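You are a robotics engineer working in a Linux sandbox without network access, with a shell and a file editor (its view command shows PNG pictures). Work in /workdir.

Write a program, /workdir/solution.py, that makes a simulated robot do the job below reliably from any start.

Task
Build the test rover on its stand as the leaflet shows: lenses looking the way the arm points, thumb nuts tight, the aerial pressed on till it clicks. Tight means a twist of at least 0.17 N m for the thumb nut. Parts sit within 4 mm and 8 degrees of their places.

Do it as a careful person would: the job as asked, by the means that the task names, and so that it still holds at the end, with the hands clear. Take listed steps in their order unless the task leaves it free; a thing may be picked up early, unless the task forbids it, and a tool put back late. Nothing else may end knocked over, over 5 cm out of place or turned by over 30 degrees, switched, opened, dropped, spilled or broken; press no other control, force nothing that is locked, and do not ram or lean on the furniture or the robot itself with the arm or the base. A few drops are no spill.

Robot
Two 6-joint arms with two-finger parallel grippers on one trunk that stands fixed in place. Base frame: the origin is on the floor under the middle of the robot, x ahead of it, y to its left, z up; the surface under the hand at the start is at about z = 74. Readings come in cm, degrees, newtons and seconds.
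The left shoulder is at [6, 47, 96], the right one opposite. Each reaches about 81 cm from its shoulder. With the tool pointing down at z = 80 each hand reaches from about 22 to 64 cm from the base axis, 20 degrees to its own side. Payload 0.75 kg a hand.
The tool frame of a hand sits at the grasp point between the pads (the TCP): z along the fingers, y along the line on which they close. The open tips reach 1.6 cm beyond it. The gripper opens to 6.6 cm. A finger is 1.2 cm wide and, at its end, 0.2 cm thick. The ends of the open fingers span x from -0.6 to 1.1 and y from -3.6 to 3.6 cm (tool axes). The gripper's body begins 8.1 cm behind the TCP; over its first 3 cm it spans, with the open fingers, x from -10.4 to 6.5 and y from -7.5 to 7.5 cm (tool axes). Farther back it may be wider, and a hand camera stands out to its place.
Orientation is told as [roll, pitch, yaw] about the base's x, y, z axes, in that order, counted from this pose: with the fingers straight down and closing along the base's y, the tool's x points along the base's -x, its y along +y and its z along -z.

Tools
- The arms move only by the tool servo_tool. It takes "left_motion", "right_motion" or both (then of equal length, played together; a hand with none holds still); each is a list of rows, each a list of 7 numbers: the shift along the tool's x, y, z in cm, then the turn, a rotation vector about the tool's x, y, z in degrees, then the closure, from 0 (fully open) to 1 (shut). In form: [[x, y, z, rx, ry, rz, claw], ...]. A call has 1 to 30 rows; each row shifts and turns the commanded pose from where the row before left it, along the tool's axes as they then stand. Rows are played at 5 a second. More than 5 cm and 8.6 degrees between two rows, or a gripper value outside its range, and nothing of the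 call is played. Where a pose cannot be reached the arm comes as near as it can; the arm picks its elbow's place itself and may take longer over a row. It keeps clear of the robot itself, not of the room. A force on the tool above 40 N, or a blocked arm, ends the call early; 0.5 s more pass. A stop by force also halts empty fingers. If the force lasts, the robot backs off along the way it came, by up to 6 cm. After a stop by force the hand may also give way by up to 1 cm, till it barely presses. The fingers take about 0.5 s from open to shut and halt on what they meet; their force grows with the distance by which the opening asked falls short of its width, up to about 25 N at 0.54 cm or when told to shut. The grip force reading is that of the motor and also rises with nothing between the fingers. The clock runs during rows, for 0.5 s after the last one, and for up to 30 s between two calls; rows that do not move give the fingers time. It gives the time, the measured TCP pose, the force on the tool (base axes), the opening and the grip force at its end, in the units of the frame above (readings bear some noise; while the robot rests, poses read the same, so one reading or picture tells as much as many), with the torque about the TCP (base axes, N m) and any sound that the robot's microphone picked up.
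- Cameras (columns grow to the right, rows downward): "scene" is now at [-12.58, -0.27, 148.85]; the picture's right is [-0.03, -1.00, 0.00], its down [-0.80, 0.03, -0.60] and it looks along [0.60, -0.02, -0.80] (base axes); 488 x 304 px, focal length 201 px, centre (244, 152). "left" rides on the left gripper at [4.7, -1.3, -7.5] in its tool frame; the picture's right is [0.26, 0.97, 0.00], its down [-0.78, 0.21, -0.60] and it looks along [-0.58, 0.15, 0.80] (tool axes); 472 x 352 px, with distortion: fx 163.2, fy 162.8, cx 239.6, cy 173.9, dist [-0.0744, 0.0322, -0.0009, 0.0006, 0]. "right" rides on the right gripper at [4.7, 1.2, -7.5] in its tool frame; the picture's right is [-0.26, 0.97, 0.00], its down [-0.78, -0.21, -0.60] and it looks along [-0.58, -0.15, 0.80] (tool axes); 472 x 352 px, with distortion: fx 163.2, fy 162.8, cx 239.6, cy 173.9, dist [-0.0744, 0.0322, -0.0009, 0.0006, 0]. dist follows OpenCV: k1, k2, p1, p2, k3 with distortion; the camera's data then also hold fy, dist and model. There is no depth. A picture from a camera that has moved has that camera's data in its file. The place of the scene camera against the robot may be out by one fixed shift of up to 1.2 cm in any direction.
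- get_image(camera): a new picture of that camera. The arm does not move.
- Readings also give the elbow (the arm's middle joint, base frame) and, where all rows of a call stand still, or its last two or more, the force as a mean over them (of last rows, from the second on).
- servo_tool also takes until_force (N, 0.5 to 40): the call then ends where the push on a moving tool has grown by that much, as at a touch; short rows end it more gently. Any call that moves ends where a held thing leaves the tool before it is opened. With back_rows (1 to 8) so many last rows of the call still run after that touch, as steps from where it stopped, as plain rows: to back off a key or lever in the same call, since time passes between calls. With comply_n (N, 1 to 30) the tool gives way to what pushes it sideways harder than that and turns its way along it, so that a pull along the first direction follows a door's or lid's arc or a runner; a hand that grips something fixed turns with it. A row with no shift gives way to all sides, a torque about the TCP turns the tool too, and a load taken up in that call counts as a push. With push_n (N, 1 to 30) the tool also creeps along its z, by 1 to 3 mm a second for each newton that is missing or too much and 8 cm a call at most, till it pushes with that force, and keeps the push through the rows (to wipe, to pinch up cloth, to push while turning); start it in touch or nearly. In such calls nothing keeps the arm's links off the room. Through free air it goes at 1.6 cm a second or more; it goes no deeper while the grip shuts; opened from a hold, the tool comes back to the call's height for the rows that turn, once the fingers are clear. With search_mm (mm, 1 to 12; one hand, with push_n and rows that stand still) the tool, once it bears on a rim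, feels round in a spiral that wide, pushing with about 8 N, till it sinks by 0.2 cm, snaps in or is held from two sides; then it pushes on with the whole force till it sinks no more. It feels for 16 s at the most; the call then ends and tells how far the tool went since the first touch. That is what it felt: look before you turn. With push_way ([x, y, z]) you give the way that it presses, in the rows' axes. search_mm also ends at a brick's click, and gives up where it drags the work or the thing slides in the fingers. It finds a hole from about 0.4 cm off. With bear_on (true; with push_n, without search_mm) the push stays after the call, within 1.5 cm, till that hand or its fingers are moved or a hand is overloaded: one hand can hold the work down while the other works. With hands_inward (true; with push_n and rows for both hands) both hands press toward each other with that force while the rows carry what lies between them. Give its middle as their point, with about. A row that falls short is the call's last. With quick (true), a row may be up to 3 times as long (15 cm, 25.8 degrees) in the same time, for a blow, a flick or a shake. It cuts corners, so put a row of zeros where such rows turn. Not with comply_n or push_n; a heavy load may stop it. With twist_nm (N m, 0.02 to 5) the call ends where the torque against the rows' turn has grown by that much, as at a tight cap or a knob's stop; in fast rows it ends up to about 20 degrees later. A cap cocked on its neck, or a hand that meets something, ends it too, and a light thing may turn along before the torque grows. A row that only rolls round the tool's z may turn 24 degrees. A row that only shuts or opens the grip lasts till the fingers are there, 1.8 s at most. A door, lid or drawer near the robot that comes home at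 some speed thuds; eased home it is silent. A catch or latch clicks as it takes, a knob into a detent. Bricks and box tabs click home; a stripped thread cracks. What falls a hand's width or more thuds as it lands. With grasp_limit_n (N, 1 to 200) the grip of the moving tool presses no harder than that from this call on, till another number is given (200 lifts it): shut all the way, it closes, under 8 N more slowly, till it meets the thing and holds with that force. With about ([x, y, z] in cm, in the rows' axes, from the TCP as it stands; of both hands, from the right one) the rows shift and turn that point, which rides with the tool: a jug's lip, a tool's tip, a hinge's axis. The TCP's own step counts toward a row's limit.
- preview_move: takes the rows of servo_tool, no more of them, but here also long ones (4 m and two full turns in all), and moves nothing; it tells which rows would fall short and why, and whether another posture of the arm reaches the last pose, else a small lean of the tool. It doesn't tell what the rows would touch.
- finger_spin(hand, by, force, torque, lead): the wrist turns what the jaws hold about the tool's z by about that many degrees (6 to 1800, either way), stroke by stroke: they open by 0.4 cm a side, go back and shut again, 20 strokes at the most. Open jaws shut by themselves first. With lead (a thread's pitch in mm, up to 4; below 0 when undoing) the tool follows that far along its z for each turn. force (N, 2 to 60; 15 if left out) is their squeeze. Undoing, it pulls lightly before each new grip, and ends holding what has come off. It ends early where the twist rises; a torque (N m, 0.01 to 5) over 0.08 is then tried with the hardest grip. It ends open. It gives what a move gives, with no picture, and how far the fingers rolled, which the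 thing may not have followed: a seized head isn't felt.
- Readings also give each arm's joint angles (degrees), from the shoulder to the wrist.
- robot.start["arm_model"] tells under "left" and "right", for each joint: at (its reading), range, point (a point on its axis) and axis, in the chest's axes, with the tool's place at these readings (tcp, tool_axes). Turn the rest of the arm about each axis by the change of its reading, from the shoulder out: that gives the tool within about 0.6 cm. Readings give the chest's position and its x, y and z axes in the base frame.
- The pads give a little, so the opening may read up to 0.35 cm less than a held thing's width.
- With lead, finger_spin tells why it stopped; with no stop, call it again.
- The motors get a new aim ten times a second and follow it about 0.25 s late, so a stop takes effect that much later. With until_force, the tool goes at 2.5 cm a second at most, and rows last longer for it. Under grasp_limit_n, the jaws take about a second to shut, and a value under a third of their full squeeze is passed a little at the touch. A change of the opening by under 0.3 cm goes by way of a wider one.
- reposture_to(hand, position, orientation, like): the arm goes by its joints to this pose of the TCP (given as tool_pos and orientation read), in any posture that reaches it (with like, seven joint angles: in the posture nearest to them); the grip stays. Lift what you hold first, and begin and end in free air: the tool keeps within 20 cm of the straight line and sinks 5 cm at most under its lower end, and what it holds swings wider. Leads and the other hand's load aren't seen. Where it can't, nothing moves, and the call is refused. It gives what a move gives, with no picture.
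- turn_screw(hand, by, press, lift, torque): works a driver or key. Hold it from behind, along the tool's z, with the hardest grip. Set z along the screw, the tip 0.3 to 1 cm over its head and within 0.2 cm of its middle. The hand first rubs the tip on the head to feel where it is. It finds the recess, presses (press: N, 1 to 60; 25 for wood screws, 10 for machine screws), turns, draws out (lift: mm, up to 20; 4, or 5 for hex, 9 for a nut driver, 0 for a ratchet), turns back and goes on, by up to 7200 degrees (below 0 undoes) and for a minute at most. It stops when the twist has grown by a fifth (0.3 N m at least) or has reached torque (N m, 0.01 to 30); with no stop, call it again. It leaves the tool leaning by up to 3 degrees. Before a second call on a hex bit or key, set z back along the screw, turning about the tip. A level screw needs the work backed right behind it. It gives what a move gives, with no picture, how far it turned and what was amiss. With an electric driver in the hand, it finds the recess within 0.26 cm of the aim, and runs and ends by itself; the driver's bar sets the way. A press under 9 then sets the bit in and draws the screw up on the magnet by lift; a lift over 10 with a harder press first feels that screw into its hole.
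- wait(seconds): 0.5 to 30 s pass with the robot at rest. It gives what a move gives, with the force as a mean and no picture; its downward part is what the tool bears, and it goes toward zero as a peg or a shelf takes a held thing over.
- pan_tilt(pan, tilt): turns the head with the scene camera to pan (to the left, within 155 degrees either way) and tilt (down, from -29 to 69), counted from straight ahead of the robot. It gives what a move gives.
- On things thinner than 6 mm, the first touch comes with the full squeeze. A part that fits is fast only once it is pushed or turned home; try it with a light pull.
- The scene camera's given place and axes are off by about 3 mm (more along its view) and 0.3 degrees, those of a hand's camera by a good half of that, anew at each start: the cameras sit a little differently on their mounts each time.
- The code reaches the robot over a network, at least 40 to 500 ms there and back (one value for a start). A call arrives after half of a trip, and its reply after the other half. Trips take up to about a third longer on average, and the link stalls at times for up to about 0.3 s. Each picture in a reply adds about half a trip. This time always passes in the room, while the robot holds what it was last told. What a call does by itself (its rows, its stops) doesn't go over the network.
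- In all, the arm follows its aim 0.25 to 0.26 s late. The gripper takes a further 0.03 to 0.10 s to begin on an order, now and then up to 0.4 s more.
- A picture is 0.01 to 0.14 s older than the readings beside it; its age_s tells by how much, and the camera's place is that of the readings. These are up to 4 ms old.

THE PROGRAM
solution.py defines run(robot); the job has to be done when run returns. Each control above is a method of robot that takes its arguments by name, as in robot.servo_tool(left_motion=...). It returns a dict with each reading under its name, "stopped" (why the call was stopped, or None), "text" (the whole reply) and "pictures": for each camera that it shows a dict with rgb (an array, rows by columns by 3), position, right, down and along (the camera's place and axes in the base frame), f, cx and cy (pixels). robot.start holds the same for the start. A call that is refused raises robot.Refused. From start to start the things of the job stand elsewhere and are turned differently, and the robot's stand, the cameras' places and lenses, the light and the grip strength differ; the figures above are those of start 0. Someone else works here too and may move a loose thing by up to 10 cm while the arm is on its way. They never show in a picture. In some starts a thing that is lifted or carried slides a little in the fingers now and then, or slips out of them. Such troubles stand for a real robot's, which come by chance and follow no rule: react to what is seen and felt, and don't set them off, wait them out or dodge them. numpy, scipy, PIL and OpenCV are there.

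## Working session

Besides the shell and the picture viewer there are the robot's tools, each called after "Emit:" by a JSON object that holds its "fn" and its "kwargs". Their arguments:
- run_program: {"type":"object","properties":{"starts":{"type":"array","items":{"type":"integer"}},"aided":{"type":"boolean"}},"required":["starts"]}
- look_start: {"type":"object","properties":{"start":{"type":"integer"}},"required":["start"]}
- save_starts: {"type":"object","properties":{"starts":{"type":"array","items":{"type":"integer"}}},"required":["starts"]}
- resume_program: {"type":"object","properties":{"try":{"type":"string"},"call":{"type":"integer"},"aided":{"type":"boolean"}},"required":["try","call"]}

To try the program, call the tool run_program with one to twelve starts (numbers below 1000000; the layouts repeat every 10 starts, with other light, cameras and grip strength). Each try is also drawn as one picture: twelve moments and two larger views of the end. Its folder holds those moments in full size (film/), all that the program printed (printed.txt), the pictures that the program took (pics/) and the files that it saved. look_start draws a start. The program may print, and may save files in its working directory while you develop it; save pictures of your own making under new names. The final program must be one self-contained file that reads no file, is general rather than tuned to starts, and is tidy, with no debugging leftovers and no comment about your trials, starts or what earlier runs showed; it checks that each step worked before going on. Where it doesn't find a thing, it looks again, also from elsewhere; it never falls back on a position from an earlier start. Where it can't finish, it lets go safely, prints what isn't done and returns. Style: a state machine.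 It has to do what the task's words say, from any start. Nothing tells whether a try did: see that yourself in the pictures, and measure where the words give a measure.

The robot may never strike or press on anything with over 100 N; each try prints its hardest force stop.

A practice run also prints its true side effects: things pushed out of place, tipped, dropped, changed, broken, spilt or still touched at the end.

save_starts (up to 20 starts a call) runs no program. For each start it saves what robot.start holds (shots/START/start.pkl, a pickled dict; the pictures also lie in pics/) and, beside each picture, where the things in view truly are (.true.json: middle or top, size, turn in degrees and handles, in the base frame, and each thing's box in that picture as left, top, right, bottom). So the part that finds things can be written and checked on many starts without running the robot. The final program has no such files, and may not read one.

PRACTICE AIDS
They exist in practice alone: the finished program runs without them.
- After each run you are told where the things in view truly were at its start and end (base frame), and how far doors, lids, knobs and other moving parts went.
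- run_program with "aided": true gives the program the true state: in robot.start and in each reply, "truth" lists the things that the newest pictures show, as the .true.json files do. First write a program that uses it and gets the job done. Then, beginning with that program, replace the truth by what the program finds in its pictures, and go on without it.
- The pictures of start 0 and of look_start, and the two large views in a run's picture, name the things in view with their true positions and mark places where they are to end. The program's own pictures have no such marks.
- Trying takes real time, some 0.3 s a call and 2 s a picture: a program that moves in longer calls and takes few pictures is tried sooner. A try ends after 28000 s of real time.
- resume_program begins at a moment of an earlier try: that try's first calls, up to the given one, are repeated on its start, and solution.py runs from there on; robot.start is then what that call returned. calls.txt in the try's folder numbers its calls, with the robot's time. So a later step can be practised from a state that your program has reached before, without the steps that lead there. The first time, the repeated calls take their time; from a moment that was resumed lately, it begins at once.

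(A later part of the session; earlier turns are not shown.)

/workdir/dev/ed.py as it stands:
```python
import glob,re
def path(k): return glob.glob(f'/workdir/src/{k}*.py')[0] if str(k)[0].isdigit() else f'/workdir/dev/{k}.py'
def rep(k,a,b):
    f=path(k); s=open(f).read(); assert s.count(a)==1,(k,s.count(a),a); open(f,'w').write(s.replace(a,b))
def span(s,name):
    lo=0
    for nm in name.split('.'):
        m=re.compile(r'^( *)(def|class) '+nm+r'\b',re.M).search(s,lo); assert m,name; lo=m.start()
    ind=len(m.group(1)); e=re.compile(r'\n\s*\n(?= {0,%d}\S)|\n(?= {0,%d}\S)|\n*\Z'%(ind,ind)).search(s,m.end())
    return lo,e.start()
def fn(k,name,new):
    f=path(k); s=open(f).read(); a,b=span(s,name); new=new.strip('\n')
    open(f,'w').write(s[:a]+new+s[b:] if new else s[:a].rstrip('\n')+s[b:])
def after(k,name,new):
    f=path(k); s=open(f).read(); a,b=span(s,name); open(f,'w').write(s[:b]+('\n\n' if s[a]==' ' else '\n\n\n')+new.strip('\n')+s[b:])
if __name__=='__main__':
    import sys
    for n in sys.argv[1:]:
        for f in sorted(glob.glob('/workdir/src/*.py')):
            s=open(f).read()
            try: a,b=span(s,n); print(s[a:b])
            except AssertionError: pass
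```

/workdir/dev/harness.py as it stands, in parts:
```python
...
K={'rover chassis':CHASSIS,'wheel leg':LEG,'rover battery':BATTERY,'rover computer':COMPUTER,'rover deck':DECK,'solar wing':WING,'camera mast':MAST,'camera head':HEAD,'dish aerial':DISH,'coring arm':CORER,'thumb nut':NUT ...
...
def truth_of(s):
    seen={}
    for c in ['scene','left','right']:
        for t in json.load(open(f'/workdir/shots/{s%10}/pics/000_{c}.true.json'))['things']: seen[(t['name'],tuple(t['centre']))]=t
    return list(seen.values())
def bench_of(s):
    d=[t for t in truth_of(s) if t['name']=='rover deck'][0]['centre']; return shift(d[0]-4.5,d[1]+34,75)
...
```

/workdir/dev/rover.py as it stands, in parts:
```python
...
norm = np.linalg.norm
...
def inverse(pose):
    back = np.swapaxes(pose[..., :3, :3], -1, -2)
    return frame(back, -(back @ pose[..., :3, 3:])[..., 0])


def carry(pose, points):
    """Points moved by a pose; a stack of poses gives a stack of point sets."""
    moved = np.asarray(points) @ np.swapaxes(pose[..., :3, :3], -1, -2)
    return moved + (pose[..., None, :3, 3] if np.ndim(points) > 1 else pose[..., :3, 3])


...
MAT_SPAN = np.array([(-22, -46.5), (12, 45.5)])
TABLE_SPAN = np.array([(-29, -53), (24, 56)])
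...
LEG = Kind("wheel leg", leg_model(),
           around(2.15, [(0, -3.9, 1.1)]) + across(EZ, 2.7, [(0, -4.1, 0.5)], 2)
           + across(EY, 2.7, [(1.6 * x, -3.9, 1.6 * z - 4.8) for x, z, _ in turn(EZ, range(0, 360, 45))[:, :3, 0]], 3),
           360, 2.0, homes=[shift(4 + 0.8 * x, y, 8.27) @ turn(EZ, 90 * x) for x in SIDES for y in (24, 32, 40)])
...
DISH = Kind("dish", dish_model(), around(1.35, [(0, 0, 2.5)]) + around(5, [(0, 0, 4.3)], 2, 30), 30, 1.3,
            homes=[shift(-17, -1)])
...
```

Emit:
{"fn": "run_program", "kwargs": {"starts": [106,101,16,105], "aided": true}}

```text
start 106: the program ran to its end; ended at 135 s after 111 calls; force stops 0; side effects: rover leg0 on the floor; picture: runs/035_start106/film.png
truly, at the start (base frame, cm): rover chassis middle [34.5, 33.9, 78.1], turned 73.0 degrees; wheel leg middle [52.1, 47.5, 78.8], turned 10.0 degrees; wheel leg middle [49.1, 37.5, 80.4], turned 109.0 degrees; wheel leg middle [47.5, 13.0, 77.8], turned -99.0 degrees; wheel leg middle [58.2, 38.7, 80.4], turned 90.0 degrees; wheel leg middle [58.2, 30.7, 80.4], turned 90.0 degrees; wheel leg middle [58.2, 22.7, 80.4], turned 90.0 degrees; rover battery middle [51.4, -20.2, 76.5], turned -16.0 degrees; rover computer middle [30.9, -49.4, 76.1], turned -83.0 degrees; rover deck middle [55.5, -35.3, 76.3], turned -90.0 degrees; solar wing middle [42.3, -25.8, 76.7], turned -90.0 degrees; solar wing middle [42.3, -40.3, 76.7], turned -90.0 degrees; camera mast middle [34.0, 14.7, 80.8], turned -90.0 degrees; camera head middle [36.8, 9.1, 76.7], turned 119.0 degrees; dish aerial middle [39.7, -15.9, 77.3], turned 177.0 degrees; coring arm middle [29.5, -32.7, 75.9], turned 23.0 degrees
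truly, at the end (base frame, cm): rover chassis middle [34.5, 33.9, 78.1], turned 73.0 degrees; wheel leg middle [45.0, 47.5, 76.4], turned -54.0 degrees; wheel leg middle [47.6, 13.0, 77.8], turned -99.0 degrees; wheel leg middle [58.2, 38.7, 80.4], turned 90.0 degrees; wheel leg middle [58.2, 30.7, 80.4], turned 90.0 degrees; wheel leg middle [58.2, 22.7, 80.4], turned 90.0 degrees; rover battery middle [51.4, -20.2, 76.5], turned -17.0 degrees; rover computer middle [30.9, -49.4, 76.1], turned -83.0 degrees; rover deck middle [55.5, -35.3, 76.3], turned -90.0 degrees; solar wing middle [42.3, -25.8, 76.7], turned -90.0 degrees; solar wing middle [42.3, -40.3, 76.7], turned -90.0 degrees; camera mast middle [34.0, 14.7, 80.8], turned -90.0 degrees; camera head middle [43.1, 20.4, 76.7], turned 135.0 degrees; dish aerial middle [39.7, -15.9, 77.3], turned 177.0 degrees; coring arm middle [29.5, -32.7, 75.9], turned 23.0 degrees; thumb nut middle [61.2, -0.7, 75.9], turned 92.0 degrees

start 101: the program ran to its end; ended at 130 s after 77 calls; force stops 0; side effects: rover dish is still touched; picture: runs/035_start101/film.png
truly, at the start (base frame, cm): rover chassis middle [42.0, 35.0, 78.1], turned -90.0 degrees; wheel leg middle [56.8, 43.7, 80.4], turned -90.0 degrees; wheel leg middle [56.8, 35.7, 80.4], turned -90.0 degrees; wheel leg middle [58.4, 19.6, 79.8], turned -154.0 degrees; wheel leg middle [63.2, 43.7, 80.4], turned 90.0 degrees; wheel leg middle [63.2, 35.7, 80.4], turned 90.0 degrees; wheel leg middle [63.2, 27.7, 80.4], turned 90.0 degrees; rover battery middle [34.1, -34.8, 76.5], turned 20.0 degrees; rover computer middle [38.5, -25.3, 76.5], turned -90.0 degrees; rover deck middle [60.5, -30.3, 76.3], turned -90.0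 degrees; solar wing middle [47.3, -20.8, 76.7], turned -90.0 degrees; solar wing middle [47.3, -35.3, 76.7], turned -90.0 degrees; camera mast middle [39.0, 19.7, 80.8], turned -90.0 degrees; camera head middle [45.6, 17.0, 76.7], turned -88.0 degrees; dish aerial middle [43.7, -1.5, 77.3], turned -88.0 degrees; coring arm middle [32.4, 15.9, 75.0], turned 61.0 degrees
truly, at the end (base frame, cm): rover chassis middle [42.0, 35.0, 78.1], turned -90.0 degrees; wheel leg middle [56.8, 43.7, 80.4], turned -90.0 degrees; wheel leg middle [56.8, 35.7, 80.4], turned -90.0 degrees; wheel leg middle [64.7, 21.7, 77.4], turned 11.0 degrees; wheel leg middle [63.2, 43.7, 80.4], turned 90.0 degrees; wheel leg middle [63.2, 35.7, 80.4], turned 90.0 degrees; wheel leg middle [63.2, 27.8, 80.4], turned 92.0 degrees; rover battery middle [34.1, -34.8, 76.5], turned 20.0 degrees; rover computer middle [38.5, -25.3, 76.5], turned -90.0 degrees; rover deck middle [60.5, -30.3, 76.3], turned -90.0 degrees; solar wing middle [47.3, -20.8, 76.7], turned -90.0 degrees; solar wing middle [47.3, -35.3, 76.7], turned -90.0 degrees; camera mast middle [39.0, 19.7, 80.8], turned -90.0 degrees; camera head middle [45.6, 17.0, 76.7], turned -88.0 degrees; dish aerial middle [39.1, 2.6, 80.2], turned -26.0 degrees; coring arm middle [32.4, 15.9, 75.0], turned 61.0 degrees

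start 16: the program ran to its end; ended at 132 s after 124 calls; force stops 0; side effects: rover leg0 on the floor; rover mast is still touched; rover mast does not stay where it was left; picture: runs/035_start16/film.png
truly, at the start (base frame, cm): rover chassis middle [34.5, 33.9, 78.1], turned 73.0 degrees; wheel leg middle [52.1, 47.6, 78.8], turned 10.0 degrees; wheel leg middle [49.1, 37.5, 80.4], turned 109.0 degrees; wheel leg middle [47.5, 13.0, 77.8], turned -99.0 degrees; wheel leg middle [58.2, 38.7, 80.4], turned 90.0 degrees; wheel leg middle [58.2, 30.7, 80.4], turned 90.0 degrees; wheel leg middle [58.2, 22.7, 80.4], turned 90.0 degrees; rover battery middle [51.4, -20.2, 76.5], turned -16.0 degrees; rover computer middle [30.9, -49.4, 76.1], turned -83.0 degrees; rover deck middle [55.5, -35.3, 76.3], turned -90.0 degrees; solar wing middle [42.3, -25.8, 76.7], turned -90.0 degrees; solar wing middle [42.3, -40.3, 76.7], turned -90.0 degrees; camera mast middle [34.0, 14.7, 80.8], turned -90.0 degrees; camera head middle [36.8, 9.2, 76.7], turned 119.0 degrees; dish aerial middle [39.7, -15.9, 77.3], turned 177.0 degrees; coring arm middle [29.5, -32.7, 75.9], turned 23.0 degrees
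truly, at the end (base frame, cm): rover chassis middle [34.5, 33.9, 78.1], turned 73.0 degrees; wheel leg middle [46.3, 46.8, 77.1], turned -92.0 degrees; wheel leg middle [47.5, 13.0, 77.8], turned -99.0 degrees; wheel leg middle [58.2, 22.7, 80.4], turned 90.0 degrees; rover battery middle [51.4, -20.2, 76.5], turned -16.0 degrees; rover computer middle [30.9, -49.4, 76.1], turned -83.0 degrees; rover deck middle [55.5, -35.3, 76.3], turned -90.0 degrees; solar wing middle [42.3, -25.8, 76.7], turned -90.0 degrees; solar wing middle [42.3, -40.3, 76.7], turned -90.0 degrees; camera mast middle [61.5, 2.1, 88.0], turned -177.0 degrees; camera head middle [43.0, 20.6, 76.7], turned 135.0 degrees; dish aerial middle [39.7, -15.9, 77.3], turned 177.0 degrees; coring arm middle [29.5, -32.7, 75.9], turned 23.0 degrees; thumb nut middle [61.2, -0.7, 75.9], turned 92.0 degrees; thumb nut middle [60.1, 8.2, 75.9], turned -149.0 degrees; whip aerial middle [34.0, -9.3, 79.0], turned 90.0 degrees

start 105: the program ran to its end; ended at 133 s after 116 calls; force stops 0; side effects: none; picture: runs/035_start105/film.png
truly, at the start (base frame, cm): rover chassis middle [42.0, 15.0, 78.1], turned -90.0 degrees; wheel leg middle [56.8, 23.7, 80.4], turned -90.0 degrees; wheel leg middle [53.8, 12.6, 80.4], turned 133.0 degrees; wheel leg middle [45.2, -7.2, 79.8], turned -92.0 degrees; wheel leg middle [49.4, 31.5, 78.8], turned 97.0 degrees; wheel leg middle [65.0, 24.2, 80.4], turned -5.0 degrees; wheel leg middle [63.2, 7.7, 80.4], turned 90.0 degrees; rover battery middle [34.8, -60.1, 76.5], turned -112.0 degrees; rover computer middle [56.4, -33.4, 76.5], turned 115.0 degrees; rover deck middle [60.5, -50.3, 76.3], turned -90.0 degrees; solar wing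 middle [47.3, -40.8, 76.7], turned -90.0 degrees; solar wing middle [46.9, -56.0, 76.7], turned 84.0 degrees; camera mast middle [39.0, -0.3, 80.8], turned -90.0 degrees; camera head middle [36.4, -10.5, 76.7], turned -143.0 degrees; dish aerial middle [44.7, -23.2, 77.3], turned 87.0 degrees; coring arm middle [38.7, -34.9, 75.9], turned -107.0 degrees
truly, at the end (base frame, cm): rover chassis middle [42.0, 15.1, 78.1], turned -90.0 degrees; wheel leg middle [56.8, 23.7, 80.4], turned -90.0 degrees; wheel leg middle [55.2, 11.0, 80.1], turned 131.0 degrees; wheel leg middle [45.5, 0.6, 77.4], turned 87.0 degrees; wheel leg middle [49.4, 31.5, 78.8], turned 97.0 degrees; wheel leg middle [67.5, 24.2, 80.0], turned -2.0 degrees; wheel leg middle [63.2, 7.7, 80.4], turned 90.0 degrees; rover computer middle [56.4, -33.4, 76.5], turned 115.0 degrees; rover deck middle [60.5, -50.3, 76.3], turned -90.0 degrees; solar wing middle [47.3, -40.8, 76.7], turned -90.0 degrees; solar wing middle [46.9, -56.0, 76.7], turned 84.0 degrees; camera mast middle [39.0, -0.3, 80.8], turned -90.0 degrees; camera head middle [36.4, -10.5, 76.7], turned -143.0 degrees; dish aerial middle [39.0, -17.3, 77.3], turned 81.0 degrees; coring arm middle [38.7, -34.9, 75.9], turned -107.0 degrees; thumb nut middle [30.9, 9.5, 74.9], turned 17.0 degrees
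```

```bash
cd /workdir/dev; for s in 106 101 16 105; do echo == $s; ./lg 035s$s 0 999 220 | grep -E "CHANGE|TEXT|PICK|SET_D|TROUB|FIT"; done
```

```text
== 106
28 CHANGE [-14. 9. 17.] [('erial', (34.0, -9.3, 79.0), 90.0, 0)]
31 PICK camera head aside (-.44, -.48)
32 CHANGE [-13. 9. 9.] [('b nut', (60.1, 8.2, 75.9), -149.0, 0)]
34 CHANGE [-14. 9. 7.] [('board', (46.0, -1.8, 78.6), -90.0, 0)]
40 CHANGE [-14. 10. 3.] [('l leg', (45.8, 47.0, 77.2), -102.0, 104), ('ttery', (51.4, -20.2, 76.5), -17.0, 0), ('g arm', (29.5, -32.7, 75.9), 22.0, 90)]
41 TEXT ['heard: thud, thud, thud']
41 CHANGE [-14. 10. 6.] [('l leg', (45.0, 47.5, 76.4), -54.0, 107), (' head', (36.8, 9.1, 79.6), 119.0, 0)]
42 SET_DOWN camera head aside (-.44, -.48)
43 CHANGE [-7. 21. 6.] [(' head', (42.9, 20.7, 79.6), 135.0, 1)]
45 CHANGE [-7. 21. 5.] [(' head', (43.0, 20.7, 78.3), 135.0, 1), ('b nut', (61.2, -.7, 75.9), 92.0, 0)]
47 CHANGE [-7. 21. 5.] [(' head', (43.0, 20.7, 77.9), 135.0, 1)]
48 CHANGE [-7. 21. 4.] [(' head', (43.0, 20.5, 77.4), 135.0, 1)]
49 CHANGE [-7. 21. 4.] [(' head', (42.9, 20.6, 77.0), 135.0, 1)]
50 CHANGE [-7. 21. 3.] [(' head', (42.8, 20.6, 76.7), 135.0, 1)]
51 CHANGE [-7. 21. 3.] [(' head', (43.0, 20.5, 76.7), 135.0, 1)]
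52 CHANGE [-7. 21. 3.] [(' head', (43.1, 20.4, 76.7), 135.0, 1)]
53 CHANGE [-7. 21. 3.] [('l leg', (47.6, 13.0, 77.8), -99.0, 96)]
54 CHANGE [-7. 21. 3.] [(' head', (43.1, 20.4, 76.7), 135.0, 0)]
67 PICK mast rake (-.44, -.48)
== 101
30 PICK dish aside (-.44, -.48)
34 CHANGE [-12. -3. 8.] [('b nut', (64.2, 12.0, 75.9), 86.0, 0), ('erial', (39.0, -4.3, 79.0), 90.0, 0)]
40 CHANGE [-12. -5. 4.] [('erial', (43.8, -1.5, 77.4), -88.0, 1)]
41 CHANGE [-12. -5. 7.] [('l leg', (64.7, 21.7, 77.4), 11.0, 109), ('l leg', (63.2, 27.8, 80.4), 92.0, 1), ('erial', (43.6, -1.5, 80.1), -88.0, 2)]
42 SET_DOWN dish aside (-.44, -.48)
43 CHANGE [-16. -1. 7.] [('erial', (40.3, 1.7, 80.5), 36.0, 34)]
44 CHANGE [-17. -1. 8.] [('erial', (38.9, 2.6, 81.4), -25.0, 1)]
46 CHANGE [-17. -1. 7.] [('erial', (39.2, 2.6, 80.4), -26.0, 1)]
== 16
31 PICK camera head aside (-.44, -.48)
32 CHANGE [-13. 8. 9.] [('b nut', (61.2, -.7, 75.9), 92.0, 0)]
34 CHANGE [-13. 9. 7.] [('b nut', (60.1, 8.2, 75.9), -149.0, 0)]
37 CHANGE [-14. 9. 5.] [('erial', (34.0, -9.3, 79.0), 90.0, 0)]
40 CHANGE [-14. 10. 3.] [('l leg', (47.8, 60.9, 59.5), 48.0, 111)]
41 TEXT ['heard: thud, thud']
41 CHANGE [-14. 10. 6.] [('l leg', (46.3, 46.8, 77.1), -92.0, 110), (' head', (36.8, 9.3, 79.6), 119.0, 1)]
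42 SET_DOWN camera head aside (-.44, -.48)
43 CHANGE [-7. 22. 6.] [(' head', (42.9, 20.8, 79.6), 135.0, 1)]
45 CHANGE [-7. 21. 5.] [(' head', (43.0, 20.7, 78.6), 135.0, 0)]
47 CHANGE [-7. 21. 4.] [(' head', (43.1, 20.5, 78.2), 135.0, 0)]
48 CHANGE [-7. 21. 4.] [(' head', (42.8, 20.6, 77.8), 135.0, 0)]
49 CHANGE [-7. 21. 4.] [(' head', (42.9, 20.7, 77.3), 135.0, 1)]
50 CHANGE [-7. 21. 3.] [(' head', (42.9, 20.8, 76.9), 135.0, 1)]
51 CHANGE [-7. 21. 3.] [(' head', (43.1, 20.6, 76.7), 135.0, 0)]
54 CHANGE [-7. 21. 3.] [(' head', (43.0, 20.6, 76.7), 135.0, 0)]
60 PICK mast rake (-.44, -.48)
70 CHANGE [-17. 16. 5.] [(' mast', (33.9, 14.8, 80.8), -90.0, 0)]
71 CHANGE [-17. 16. 8.] [(' mast', (34.0, 14.8, 83.7), -90.0, 0)]
73 CHANGE [11. 3. 12.] [(' mast', (61.5, 2.0, 88.2), -177.0, 2), ('stand', (50.5, -1.8, 77.8), -90.0, 0)]
== 105
31 PICK dish aside (-.44, -.48)
40 CHANGE [-11. -7. 4.] [('erial', (44.8, -23.4, 77.4), 87.0, 0)]
41 CHANGE [-11. -7. 7.] [('erial', (44.8, -23.3, 80.3), 86.0, 0)]
42 SET_DOWN dish aside (-.44, -.48)
43 CHANGE [-17. -1. 9.] [('erial', (38.9, -17.5, 81.6), 82.0, 1)]
45 CHANGE [-17. -1. 7.] [('erial', (39.0, -17.4, 80.2), 82.0, 0), ('b nut', (30.9, 9.5, 74.9), 17.0, 0)]
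47 CHANGE [-14. 7. 14.] [('erial', (38.9, -17.5, 80.1), 82.0, 1)]
50 CHANGE [-17. -1. 7.] [('erial', (39.0, -17.3, 79.7), 82.0, 0)]
51 CHANGE [-17. -1. 6.] [('erial', (38.9, -17.4, 79.1), 82.0, 1)]
52 CHANGE [-17. -1. 6.] [('erial', (38.9, -17.4, 78.7), 82.0, 1)]
53 CHANGE [-17. -1. 6.] [('erial', (39.0, -17.4, 78.5), 82.0, 0)]
54 CHANGE [-17. -1. 5.] [('assis', (42.0, 15.1, 78.1), -90.0, 0), ('l leg', (55.2, 11.0, 80.1), 133.0, 26), ('l leg', (45.5, .6, 77.4), 87.0, 107), ('l leg', (67.5, 24.2, 80.0), -3.0, 29), ('erial', (39.0, -17.4, 78.2), 
55 CHANGE [-17. -1. 5.] [('l leg', (67.5, 24.2, 80.0), -2.0, 29), ('erial', (39.0, -17.3, 77.9), 82.0, 0)]
56 CHANGE [-17. -1. 5.] [('l leg', (55.2, 11.0, 80.1), 132.0, 26), ('erial', (39.0, -17.3, 77.5), 82.0, 0)]
57 CHANGE [-17. -1. 4.] [('erial', (39.0, -17.3, 77.3), 82.0, 0), ('g arm', (38.7, -34.9, 75.9), -105.0, 90)]
58 CHANGE [-17. -1. 4.] [('erial', (39.1, -17.3, 77.3), 82.0, 1), ('g arm', (38.7, -34.9, 75.9), -102.0, 90)]
59 CHANGE [-17. -1. 4.] [('erial', (39.2, -17.3, 77.3), 82.0, 5), ('g arm', (38.7, -34.9, 75.9), -100.0, 90)]
60 CHANGE [-17. -1. 4.] [('l leg', (55.2, 11.0, 80.1), 131.0, 26), ('erial', (39.2, -17.3, 77.3), 82.0, 8)]
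62 CHANGE [-17. -1. 4.] [('erial', (39.2, -17.3, 77.4), 82.0, 8), ('g arm', (38.7, -34.9, 75.9), -106.0, 90)]
63 CHANGE [-17. -1. 4.] [('erial', (39.0, -17.3, 77.3), 81.0, 0)]
```

```bash
cd /workdir/dev; cat > t4.py <<'E'
from harness import *
for s in range(10):
    Bi=inverse(bench_of(s)); out=[]
    for t in truth_of(s):
        c=carry(Bi,np.array(t['centre'],float)); k=K[t['name']]
        if k is LEG and not any(norm(carry(h,k.shape.middle)-c)<.6 for h in k.homes) or t['tilt']: out.append('%s(%.0f,%.0f,%.1f y%d t%d)'%(t['name'].split()[-1 if k is not DISH else 0],*c,t['yaw'],t['tilt']))
    print(s,' '.join(out))
print(TABLE_SPAN,MAT_SPAN)
E
./py t4.py; ./py ed.py leg_model rack_model table_model keep_out ground_under stand_model arm_model nut_model holders_model
```

```text
0 leg(11,39,4.9 y-7 t41) leg(-6,22,3.9 y-174 t61) leg(-2,49,3.8 y-22 t0) arm(-20,-16,0.9 y116 t90)
1 leg(2,16,4.8 y-154 t0) arm(-24,12,0.0 y61 t91)
2 leg(2,48,3.8 y-177 t0) leg(-8,17,4.8 y93 t0) leg(7,15,4.8 y167 t0) arm(-20,-20,0.9 y-31 t90)
3 leg(-1,43,4.8 y169 t0) leg(-3,16,2.4 y-100 t107) arm(-21,-12,0.9 y-46 t90)
4 leg(1,48,3.8 y-93 t0) wing(-9,-30,1.4 y-112 t12) wing(-18,-48,0.2 y-88 t11) arm(-9,-13,0.9 y153 t90)
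5 leg(-2,29,5.4 y133 t0) leg(-11,9,4.8 y-92 t0) leg(-7,48,3.8 y97 t0) leg(9,40,5.4 y-5 t0) wing(-9,-40,1.7 y84 t3) arm(-17,-19,0.9 y-107 t90)
6 leg(1,49,3.8 y10 t0) leg(-2,39,5.4 y109 t0) leg(-4,14,2.8 y-99 t96) computer(-20,-48,1.1 y-83 t15) arm(-22,-31,0.9 y23 t90)
7 leg(-8,16,4.8 y13 t0) battery(-22,-48,1.2 y79 t15) wing(-11,-43,1.1 y68 t18) arm(-13,-4,0.9 y95 t90)
8 leg(-10,11,4.8 y2 t0) leg(-4,47,4.8 y8 t0) arm(-25,-29,-0.1 y-55 t90)
9 leg(-0,48,3.8 y-107 t0) computer(-23,-28,1.3 y19 t17) arm(-22,-11,1.6 y-13 t4)
[[-29 -53]
 [ 24  56]] [[-22.  -46.5]
 [ 12.   45.5]]
def leg_model():
    hub = shift(0, 0, -4.82) @ turn(EX, 90)
    return (box(METAL, 0.49, 0.49, (-1.99, 0)) + box(METAL, 0.71, (-7 / 2, 0.44), (0, 0.46))
            + at(0, -3.90, rod(GOLD, 1.07, (-0.82, 1.87))) + box(METAL, 0.61, (-2.23, -1.85), (-5.36, 0))
            + put(hub, rod(BLACK, 2.91, (2.54, 5.24)) + rod(METAL, 0.37, (2, 3))))
def rack_model():
    top = 8.12
    solids = box(BLACK, 1.58, 9.95, (5.99, top))
    for side in (-1, 1):
        solids += at(0, side * 3.98, box(BLACK, 1.15, 1.16, (0, 7)))
        solids += at(side * 4.68, 0, box(BLACK, 1.10, 9.46, (0, 0.41)))
    return at(4, 32, solids)
def table_model():
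    return (box(TABLE, (-26.5, 60), 60, (-4, -1)) + box(BROWN, *MAT_SPAN.T, (-1, -0.1))
            + box(MAT, *MAT_SPAN.T, (-0.1, 0)))
def keep_out(base):
    """The room that the basket, the leaflet and the robot's own platform take."""
    return (box(UNKNOWN, (13, 45), (8, 60), (-1, 10.5))
            + put(shift(18, 0, -1) @ turn(EY, 26), box(UNKNOWN, (0, 20), (-45, 5), (0, 32)))
            + put(base, box(UNKNOWN, (-10, 18), 60, (70, 85.3))))
def ground_under(points):
    return np.where(((points[..., :2] > MAT_SPAN[0]) & (points[..., :2] < MAT_SPAN[1])).all(-1), 0, -1)
def stand_model():
    top = 4.46
    guide = (box(YELLOW, 0.85, (0, 0.33), (top - 0.33, top + 0.46))
             + put(shift(0, 0, top + 0.35) @ turn(EX, -23.04), box(YELLOW, 0.95, (0, 0.10), (0, 0.79))))
    solids = box(YELLOW, 4.46, 10.95, (0, 1.05)) + box(YELLOW, 5.50, 9.21, (top - 0.27, top))
    for half_turn, side in itertools.product((0, 180), (-1, 1)):
        solids += put(turn(EZ, half_turn) @ shift(side * 3.20, 10.14),
                      guide + box(YELLOW, 0.83, (-1, 0), (top - 0.30, top)))
        solids += put(turn(EZ, half_turn + 90) @ shift(side * 3.88, 5.13), guide)
    for side in (-1, 1):
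        solids += at(0, side * 6.01, rod(METAL, 1.21, (1, top - 1 / 10)))
    return at(*STAND_AT, solids)
def arm_model():
    return (box(ORANGE, 0.48, 0.48, (-1.91, 0)) + box(ORANGE, 0.7, (-2, 0.43), (0, 0.53))
            + at(0, -2.11, rod(ORANGE, 0.89, (-0.59, 2.24))) + box(ORANGE, 0.45, (-6, -2), (0.82, 1.75))
            + at(0, -6.01, rod(BLACK, 0.87, (-0.52, 2.11)) + rod(METAL, 0.18, (-2.5, 0))))
def nut_model():
    return (rod(BLACK, 1.22, (0.6, 1.78)) + rod(SLATE, 1.21, (1.7, 1.79)) + rod(BLACK, 0.8, (0, 0.6))
            + rod(BLACK, 0.3, (1, 1.8)))
def holders_model():
    solids = (at(-17, 16, walls(BLACK, 0.93, 0.93, 0.33, (0, 1.52)))
              + at(-16.98, 8.02, box(BLACK, 0.40, 0.41, (0, 0.96)))
              + at(-16.99, -0.98, rod(BLACK, 0.79, (0, 1.17)))
              + at(-16.98, -13.99, walls(BLACK, 0.84, 0.84, 0.30, (0, 3.13))))
    slot = at(-5.28, 0, walls(BLACK, 0.64, 1.51, 0.30, (0, 1.63)))
    return solids + at(0, -49 / 2, slot) + at(0, -39, slot)
```

```bash
cd /workdir/dev; ./py ed.py Contour Fit
```

```text
class Contour:
    """The visible model edges of some bodies in a view, and the picture's edges across them."""

    def __init__(self, view, bodies, scenery, reach, spacing=3):
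        parts = []
        for n, body in enumerate(bodies):
            points, tangents, lines = body.shape.outline(carry(inverse(body.pose), view.centre))
            parts.append((np.full(len(lines), n), points, carry(body.pose, points),
                          tangents @ body.pose[:3, :3].T, lines + 4096 * n + 2048))
        owner, local, points, tangents, lines = (np.concatenate(p) for p in zip(*parts))
        pixels, depth = view.project(points)
        keep = np.flatnonzero((depth > 1) & view.shows(points, pixels[:, None])[:, 0])
        along = view.project(points[keep] + 0.01 * tangents[keep])[0] - pixels[keep]
        across = unit(along[:, ::-1] * (1, -1))
        cell = np.where(abs(along[:, 0]) > abs(along[:, 1]), pixels[keep, 0] // spacing,
                        pixels[keep, 1] // spacing + 500) + 1000 * (along.sum(1) > 0)
        first = np.unique(lines[keep] * 2000 + cell, return_index=True)[1]
        keep, across = keep[first], across[first]
        scene = Scene(list(bodies) + [b for b in scenery if b not in bodies], view.centre)
        sight = points[keep] - view.centre
        seen = scene.cast(unit(sight))[0] > norm(sight, axis=1) - 0.06
        keep, across = keep[seen], across[seen]
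        self.view, self.bodies, self.across = view, bodies, across
        self.owner, self.local, self.pixels = owner[keep], local[keep], pixels[keep]
        self.lines = np.unique(lines[keep], return_inverse=True)[1]
        self.paints = []
        for beside in (self.pixels - across, self.pixels + across):
            depth, solid = scene.cast(view.rays(beside))
            finger = sum(view.pick(covered, beside) == 2 for covered in view.fingers.values())
            self.paints.append(np.where(finger * (depth > norm(sight[seen], axis=1) + 1), BLACK, scene.paint[solid]))
        self.dev = [np.concatenate([b.dev[k] for b in bodies])[keep] for k in (0, 1)] if hasattr(bodies[0], "dev") else None  # DEV
        self.steps = np.arange(-reach, reach + 0.1, 0.5)
        self.contrast, self.places = np.zeros(0), self.steps
        self.strength = self._strengths(points[keep]) if len(keep) else np.zeros((0, len(self.steps)))
        self.worth = (0.4 + 0.6 * self.contrast) / (1 + np.bincount(self.lines)[self.lines] / 12)

    def _strengths(self, points):
        """How well each step across each edge looks like the edge that is expected there."""
        steps = np.r_[self.steps[0] - 0.5, self.steps, self.steps[-1] + 0.5]
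        spots = (self.pixels[:, None] + steps[:, None] * self.across[:, None]).astype(np.float32)
        aside = (self.across[:, None, ::-1] * (1, -1)).astype(np.float32)
        profile = sum(cv2.remap(self.view.tones, spots + k * aside, None, cv2.INTER_CUBIC)
                      for k in (-1, 0, 1)) / 3
        change = profile[:, 2:] - profile[:, :-2]
        size = norm(change, axis=2)
        expected = PAINT_TONES[self.paints[1]] - PAINT_TONES[self.paints[0]]
        expected[(self.paints[0] == UNKNOWN) | (self.paints[1] == UNKNOWN)] = 0
        self.contrast = np.minimum(norm(expected, axis=1) / 0.2, 1)
        agreement = np.einsum("nsk,nk->ns", change, unit(expected)) / (size + 1e-6)
        trust = 1 - self.contrast[:, None] * (1 - np.clip(agreement + 0.3, 0.02, 1))
        before, after = np.roll(size, 1, 1), np.roll(size, -1, 1)
        peak = (size > before) & (size >= after) & self.view.shows(points, spots[:, 1:-1])
        peak[:, [0, -1]] = False
        bend = np.minimum(before + after - 2 * size, -1e-6)
        self.places = self.steps + np.where(peak, 0.25 * (before - after) / bend, 0)
        return peak * trust * size ** 2 / (size ** 2 + 0.025 ** 2)

    def gearing(self):
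        """The edge points, the pixels that they have moved across, and those they move for a cm."""
        poses = np.array([b.pose for b in self.bodies])[self.owner]
        points = np.einsum("nij,nj->ni", poses[:, :3, :3], self.local) + poses[:, :3, 3]
        pixels, depth = self.view.project(points)
        slant = ((pixels - self.view.middle) * self.across).sum(1)
        pull = np.c_[self.across * self.view.focal, -slant] / np.maximum(depth, 1)[:, None]
        return points, ((pixels - self.pixels) * self.across).sum(1), pull @ self.view.pose[:3, :3].T

    def match(self, moved, blur):
        """The errors of the edge points in pixels, and their weights."""
        errors = self.places - moved[:, None]
        votes = self.strength * np.exp(-0.5 * (errors / np.reshape(blur, (-1, 1))) ** 2)
        total = votes.sum(1)
        self.support = total / (total + 0.3)
        return (votes * errors).sum(1) / (total + 1e-9), self.support * self.worth

    def backing(self, body=None):
        """The share of a body's clear edges that the picture shows, and the number of their points."""
        clear = self.contrast * (self.owner == self.bodies.index(body) if body else 1)
        return clear @ self.support / (0.75 * clear.sum() + 1e-6), clear.sum()
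class Fit:
    """Moves views and bodies, within their joint doubt, till model edges lie on the pictures' edges."""

    def __init__(self, things, doubt):
        self.slots = {thing: slice(6 * n, 6 * n + 6) for n, thing in enumerate(things)}
        self.starts = {thing: (thing.pose, thing.centre) for thing in things}
        self.doubt, self.stiffness, self.twists = doubt, np.linalg.inv(doubt), np.zeros(len(doubt))

    def move(self, change):
        self.twists = self.twists + change
        for thing, (pose, centre) in self.starts.items():
            thing.pose = screw(self.twists[self.slots[thing]], centre) @ pose

    def undo(self):
        for thing, (pose, _) in self.starts.items():
            thing.pose = pose

    def rows(self, contour):
        """How far each edge point moves across its edge with each twist, and how far it has moved."""
        points, moved, pull = contour.gearing()
        rows = np.zeros((len(points), len(self.twists)))
        movers = [(body, contour.owner == n, 1) for n, body in enumerate(contour.bodies)]
        for thing, own, sign in movers + [(contour.view, slice(None), -1)]:
            if thing in self.slots:
                lever = np.cross(points[own] - thing.centre, pull[own])
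                rows[own, self.slots[thing]] = sign * np.hstack([lever, pull[own]])
        return rows, moved

    def scatter(self, rows):
        """The doubt of each edge point, in pixels."""
        return np.sqrt(((rows @ self.doubt) * rows).sum(1))

    def search(self, contour, thing):
        """Tries many poses of one thing, in rounds that close in on the best of them."""
        (rows, moved), slot = self.rows(contour), self.slots[thing]
        if len(rows) < 8:
            return
        follow = self.doubt[:, slot] @ np.linalg.inv(np.linalg.cholesky(self.doubt[slot, slot])).T
        rows = np.float32(rows @ follow)
        width, tries = np.median(norm(rows, axis=1)), RANDOM.normal(size=(1500, 6))
        for blur in np.maximum(width * np.array([0.4, 0.3, 0.2, 0.15]), 1.2):
            bell = np.exp(-0.5 * (np.subtract.outer(contour.steps, contour.steps) / blur) ** 2)
            merit = np.log(0.2 + np.minimum(contour.strength @ bell, 1)) * contour.worth[:, None]
            steps = np.float32(2 * tries) @ rows.T + np.float32(2 * (moved - contour.steps[0]) + 0.5)
            steps = np.clip(steps, 0, len(bell) - 1).astype(np.int32) + len(bell) * np.arange(len(rows))
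            scores = np.float32(merit).take(steps).sum(1) - 0.5 * (tries ** 2).sum(1)
            best = tries[np.argsort(-scores)[:20]]
            tries = np.vstack([best, RANDOM.multivariate_normal(best[:5].mean(0), np.cov(best.T), 400)])
        self.move(follow @ best[:3].mean(0))
        self.doubt = self.doubt - follow @ follow.T * (1 - min(1.5 / width, 1) ** 2)

    def settle(self, contours, shares, finest):
        """Takes a step for each share of the points' doubt, by which their edges are blurred."""
        scatters = [self.scatter(self.rows(contour)[0]) for contour in contours]
        for share in shares:
            matrix, vector = self.stiffness.copy(), -self.stiffness @ self.twists
            for contour, scatter in zip(contours, scatters):
                rows, moved = self.rows(contour)
                blur = np.hypot(finest, share * np.minimum(scatter, 6))
                errors, weights = contour.match(moved, blur)
                weighted = rows.T * (weights / (0.7 * blur) ** 2)
                matrix += weighted @ rows
                vector += weighted @ errors
            self.doubt = np.linalg.inv(matrix)
            self.move(1.2 * self.doubt @ vector)

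    def run(self, first):
        """Fits a view and its bodies from coarse to fine; gives the last contour."""
        view, bodies, (rows, _) = first.view, first.bodies, self.rows(first)
        for thing in self.slots:
            own = slice(None) if thing is view else first.owner == bodies.index(thing)
            width = np.median(np.r_[0, self.scatter(rows[own])])
            if width > 3:
                reach = int(min(2.5 * width, 30))
                self.search(Contour(view, bodies if thing is view else [thing], bodies, reach, 6), thing)
        self.settle([Contour(view, bodies, (), 7, 5)], (1, 0.7, 0.5, 0.3), 1)
        contour = Contour(view, bodies, (), 3)
        self.settle([contour], (2, 1, 0), 0.7)
        return contour
```

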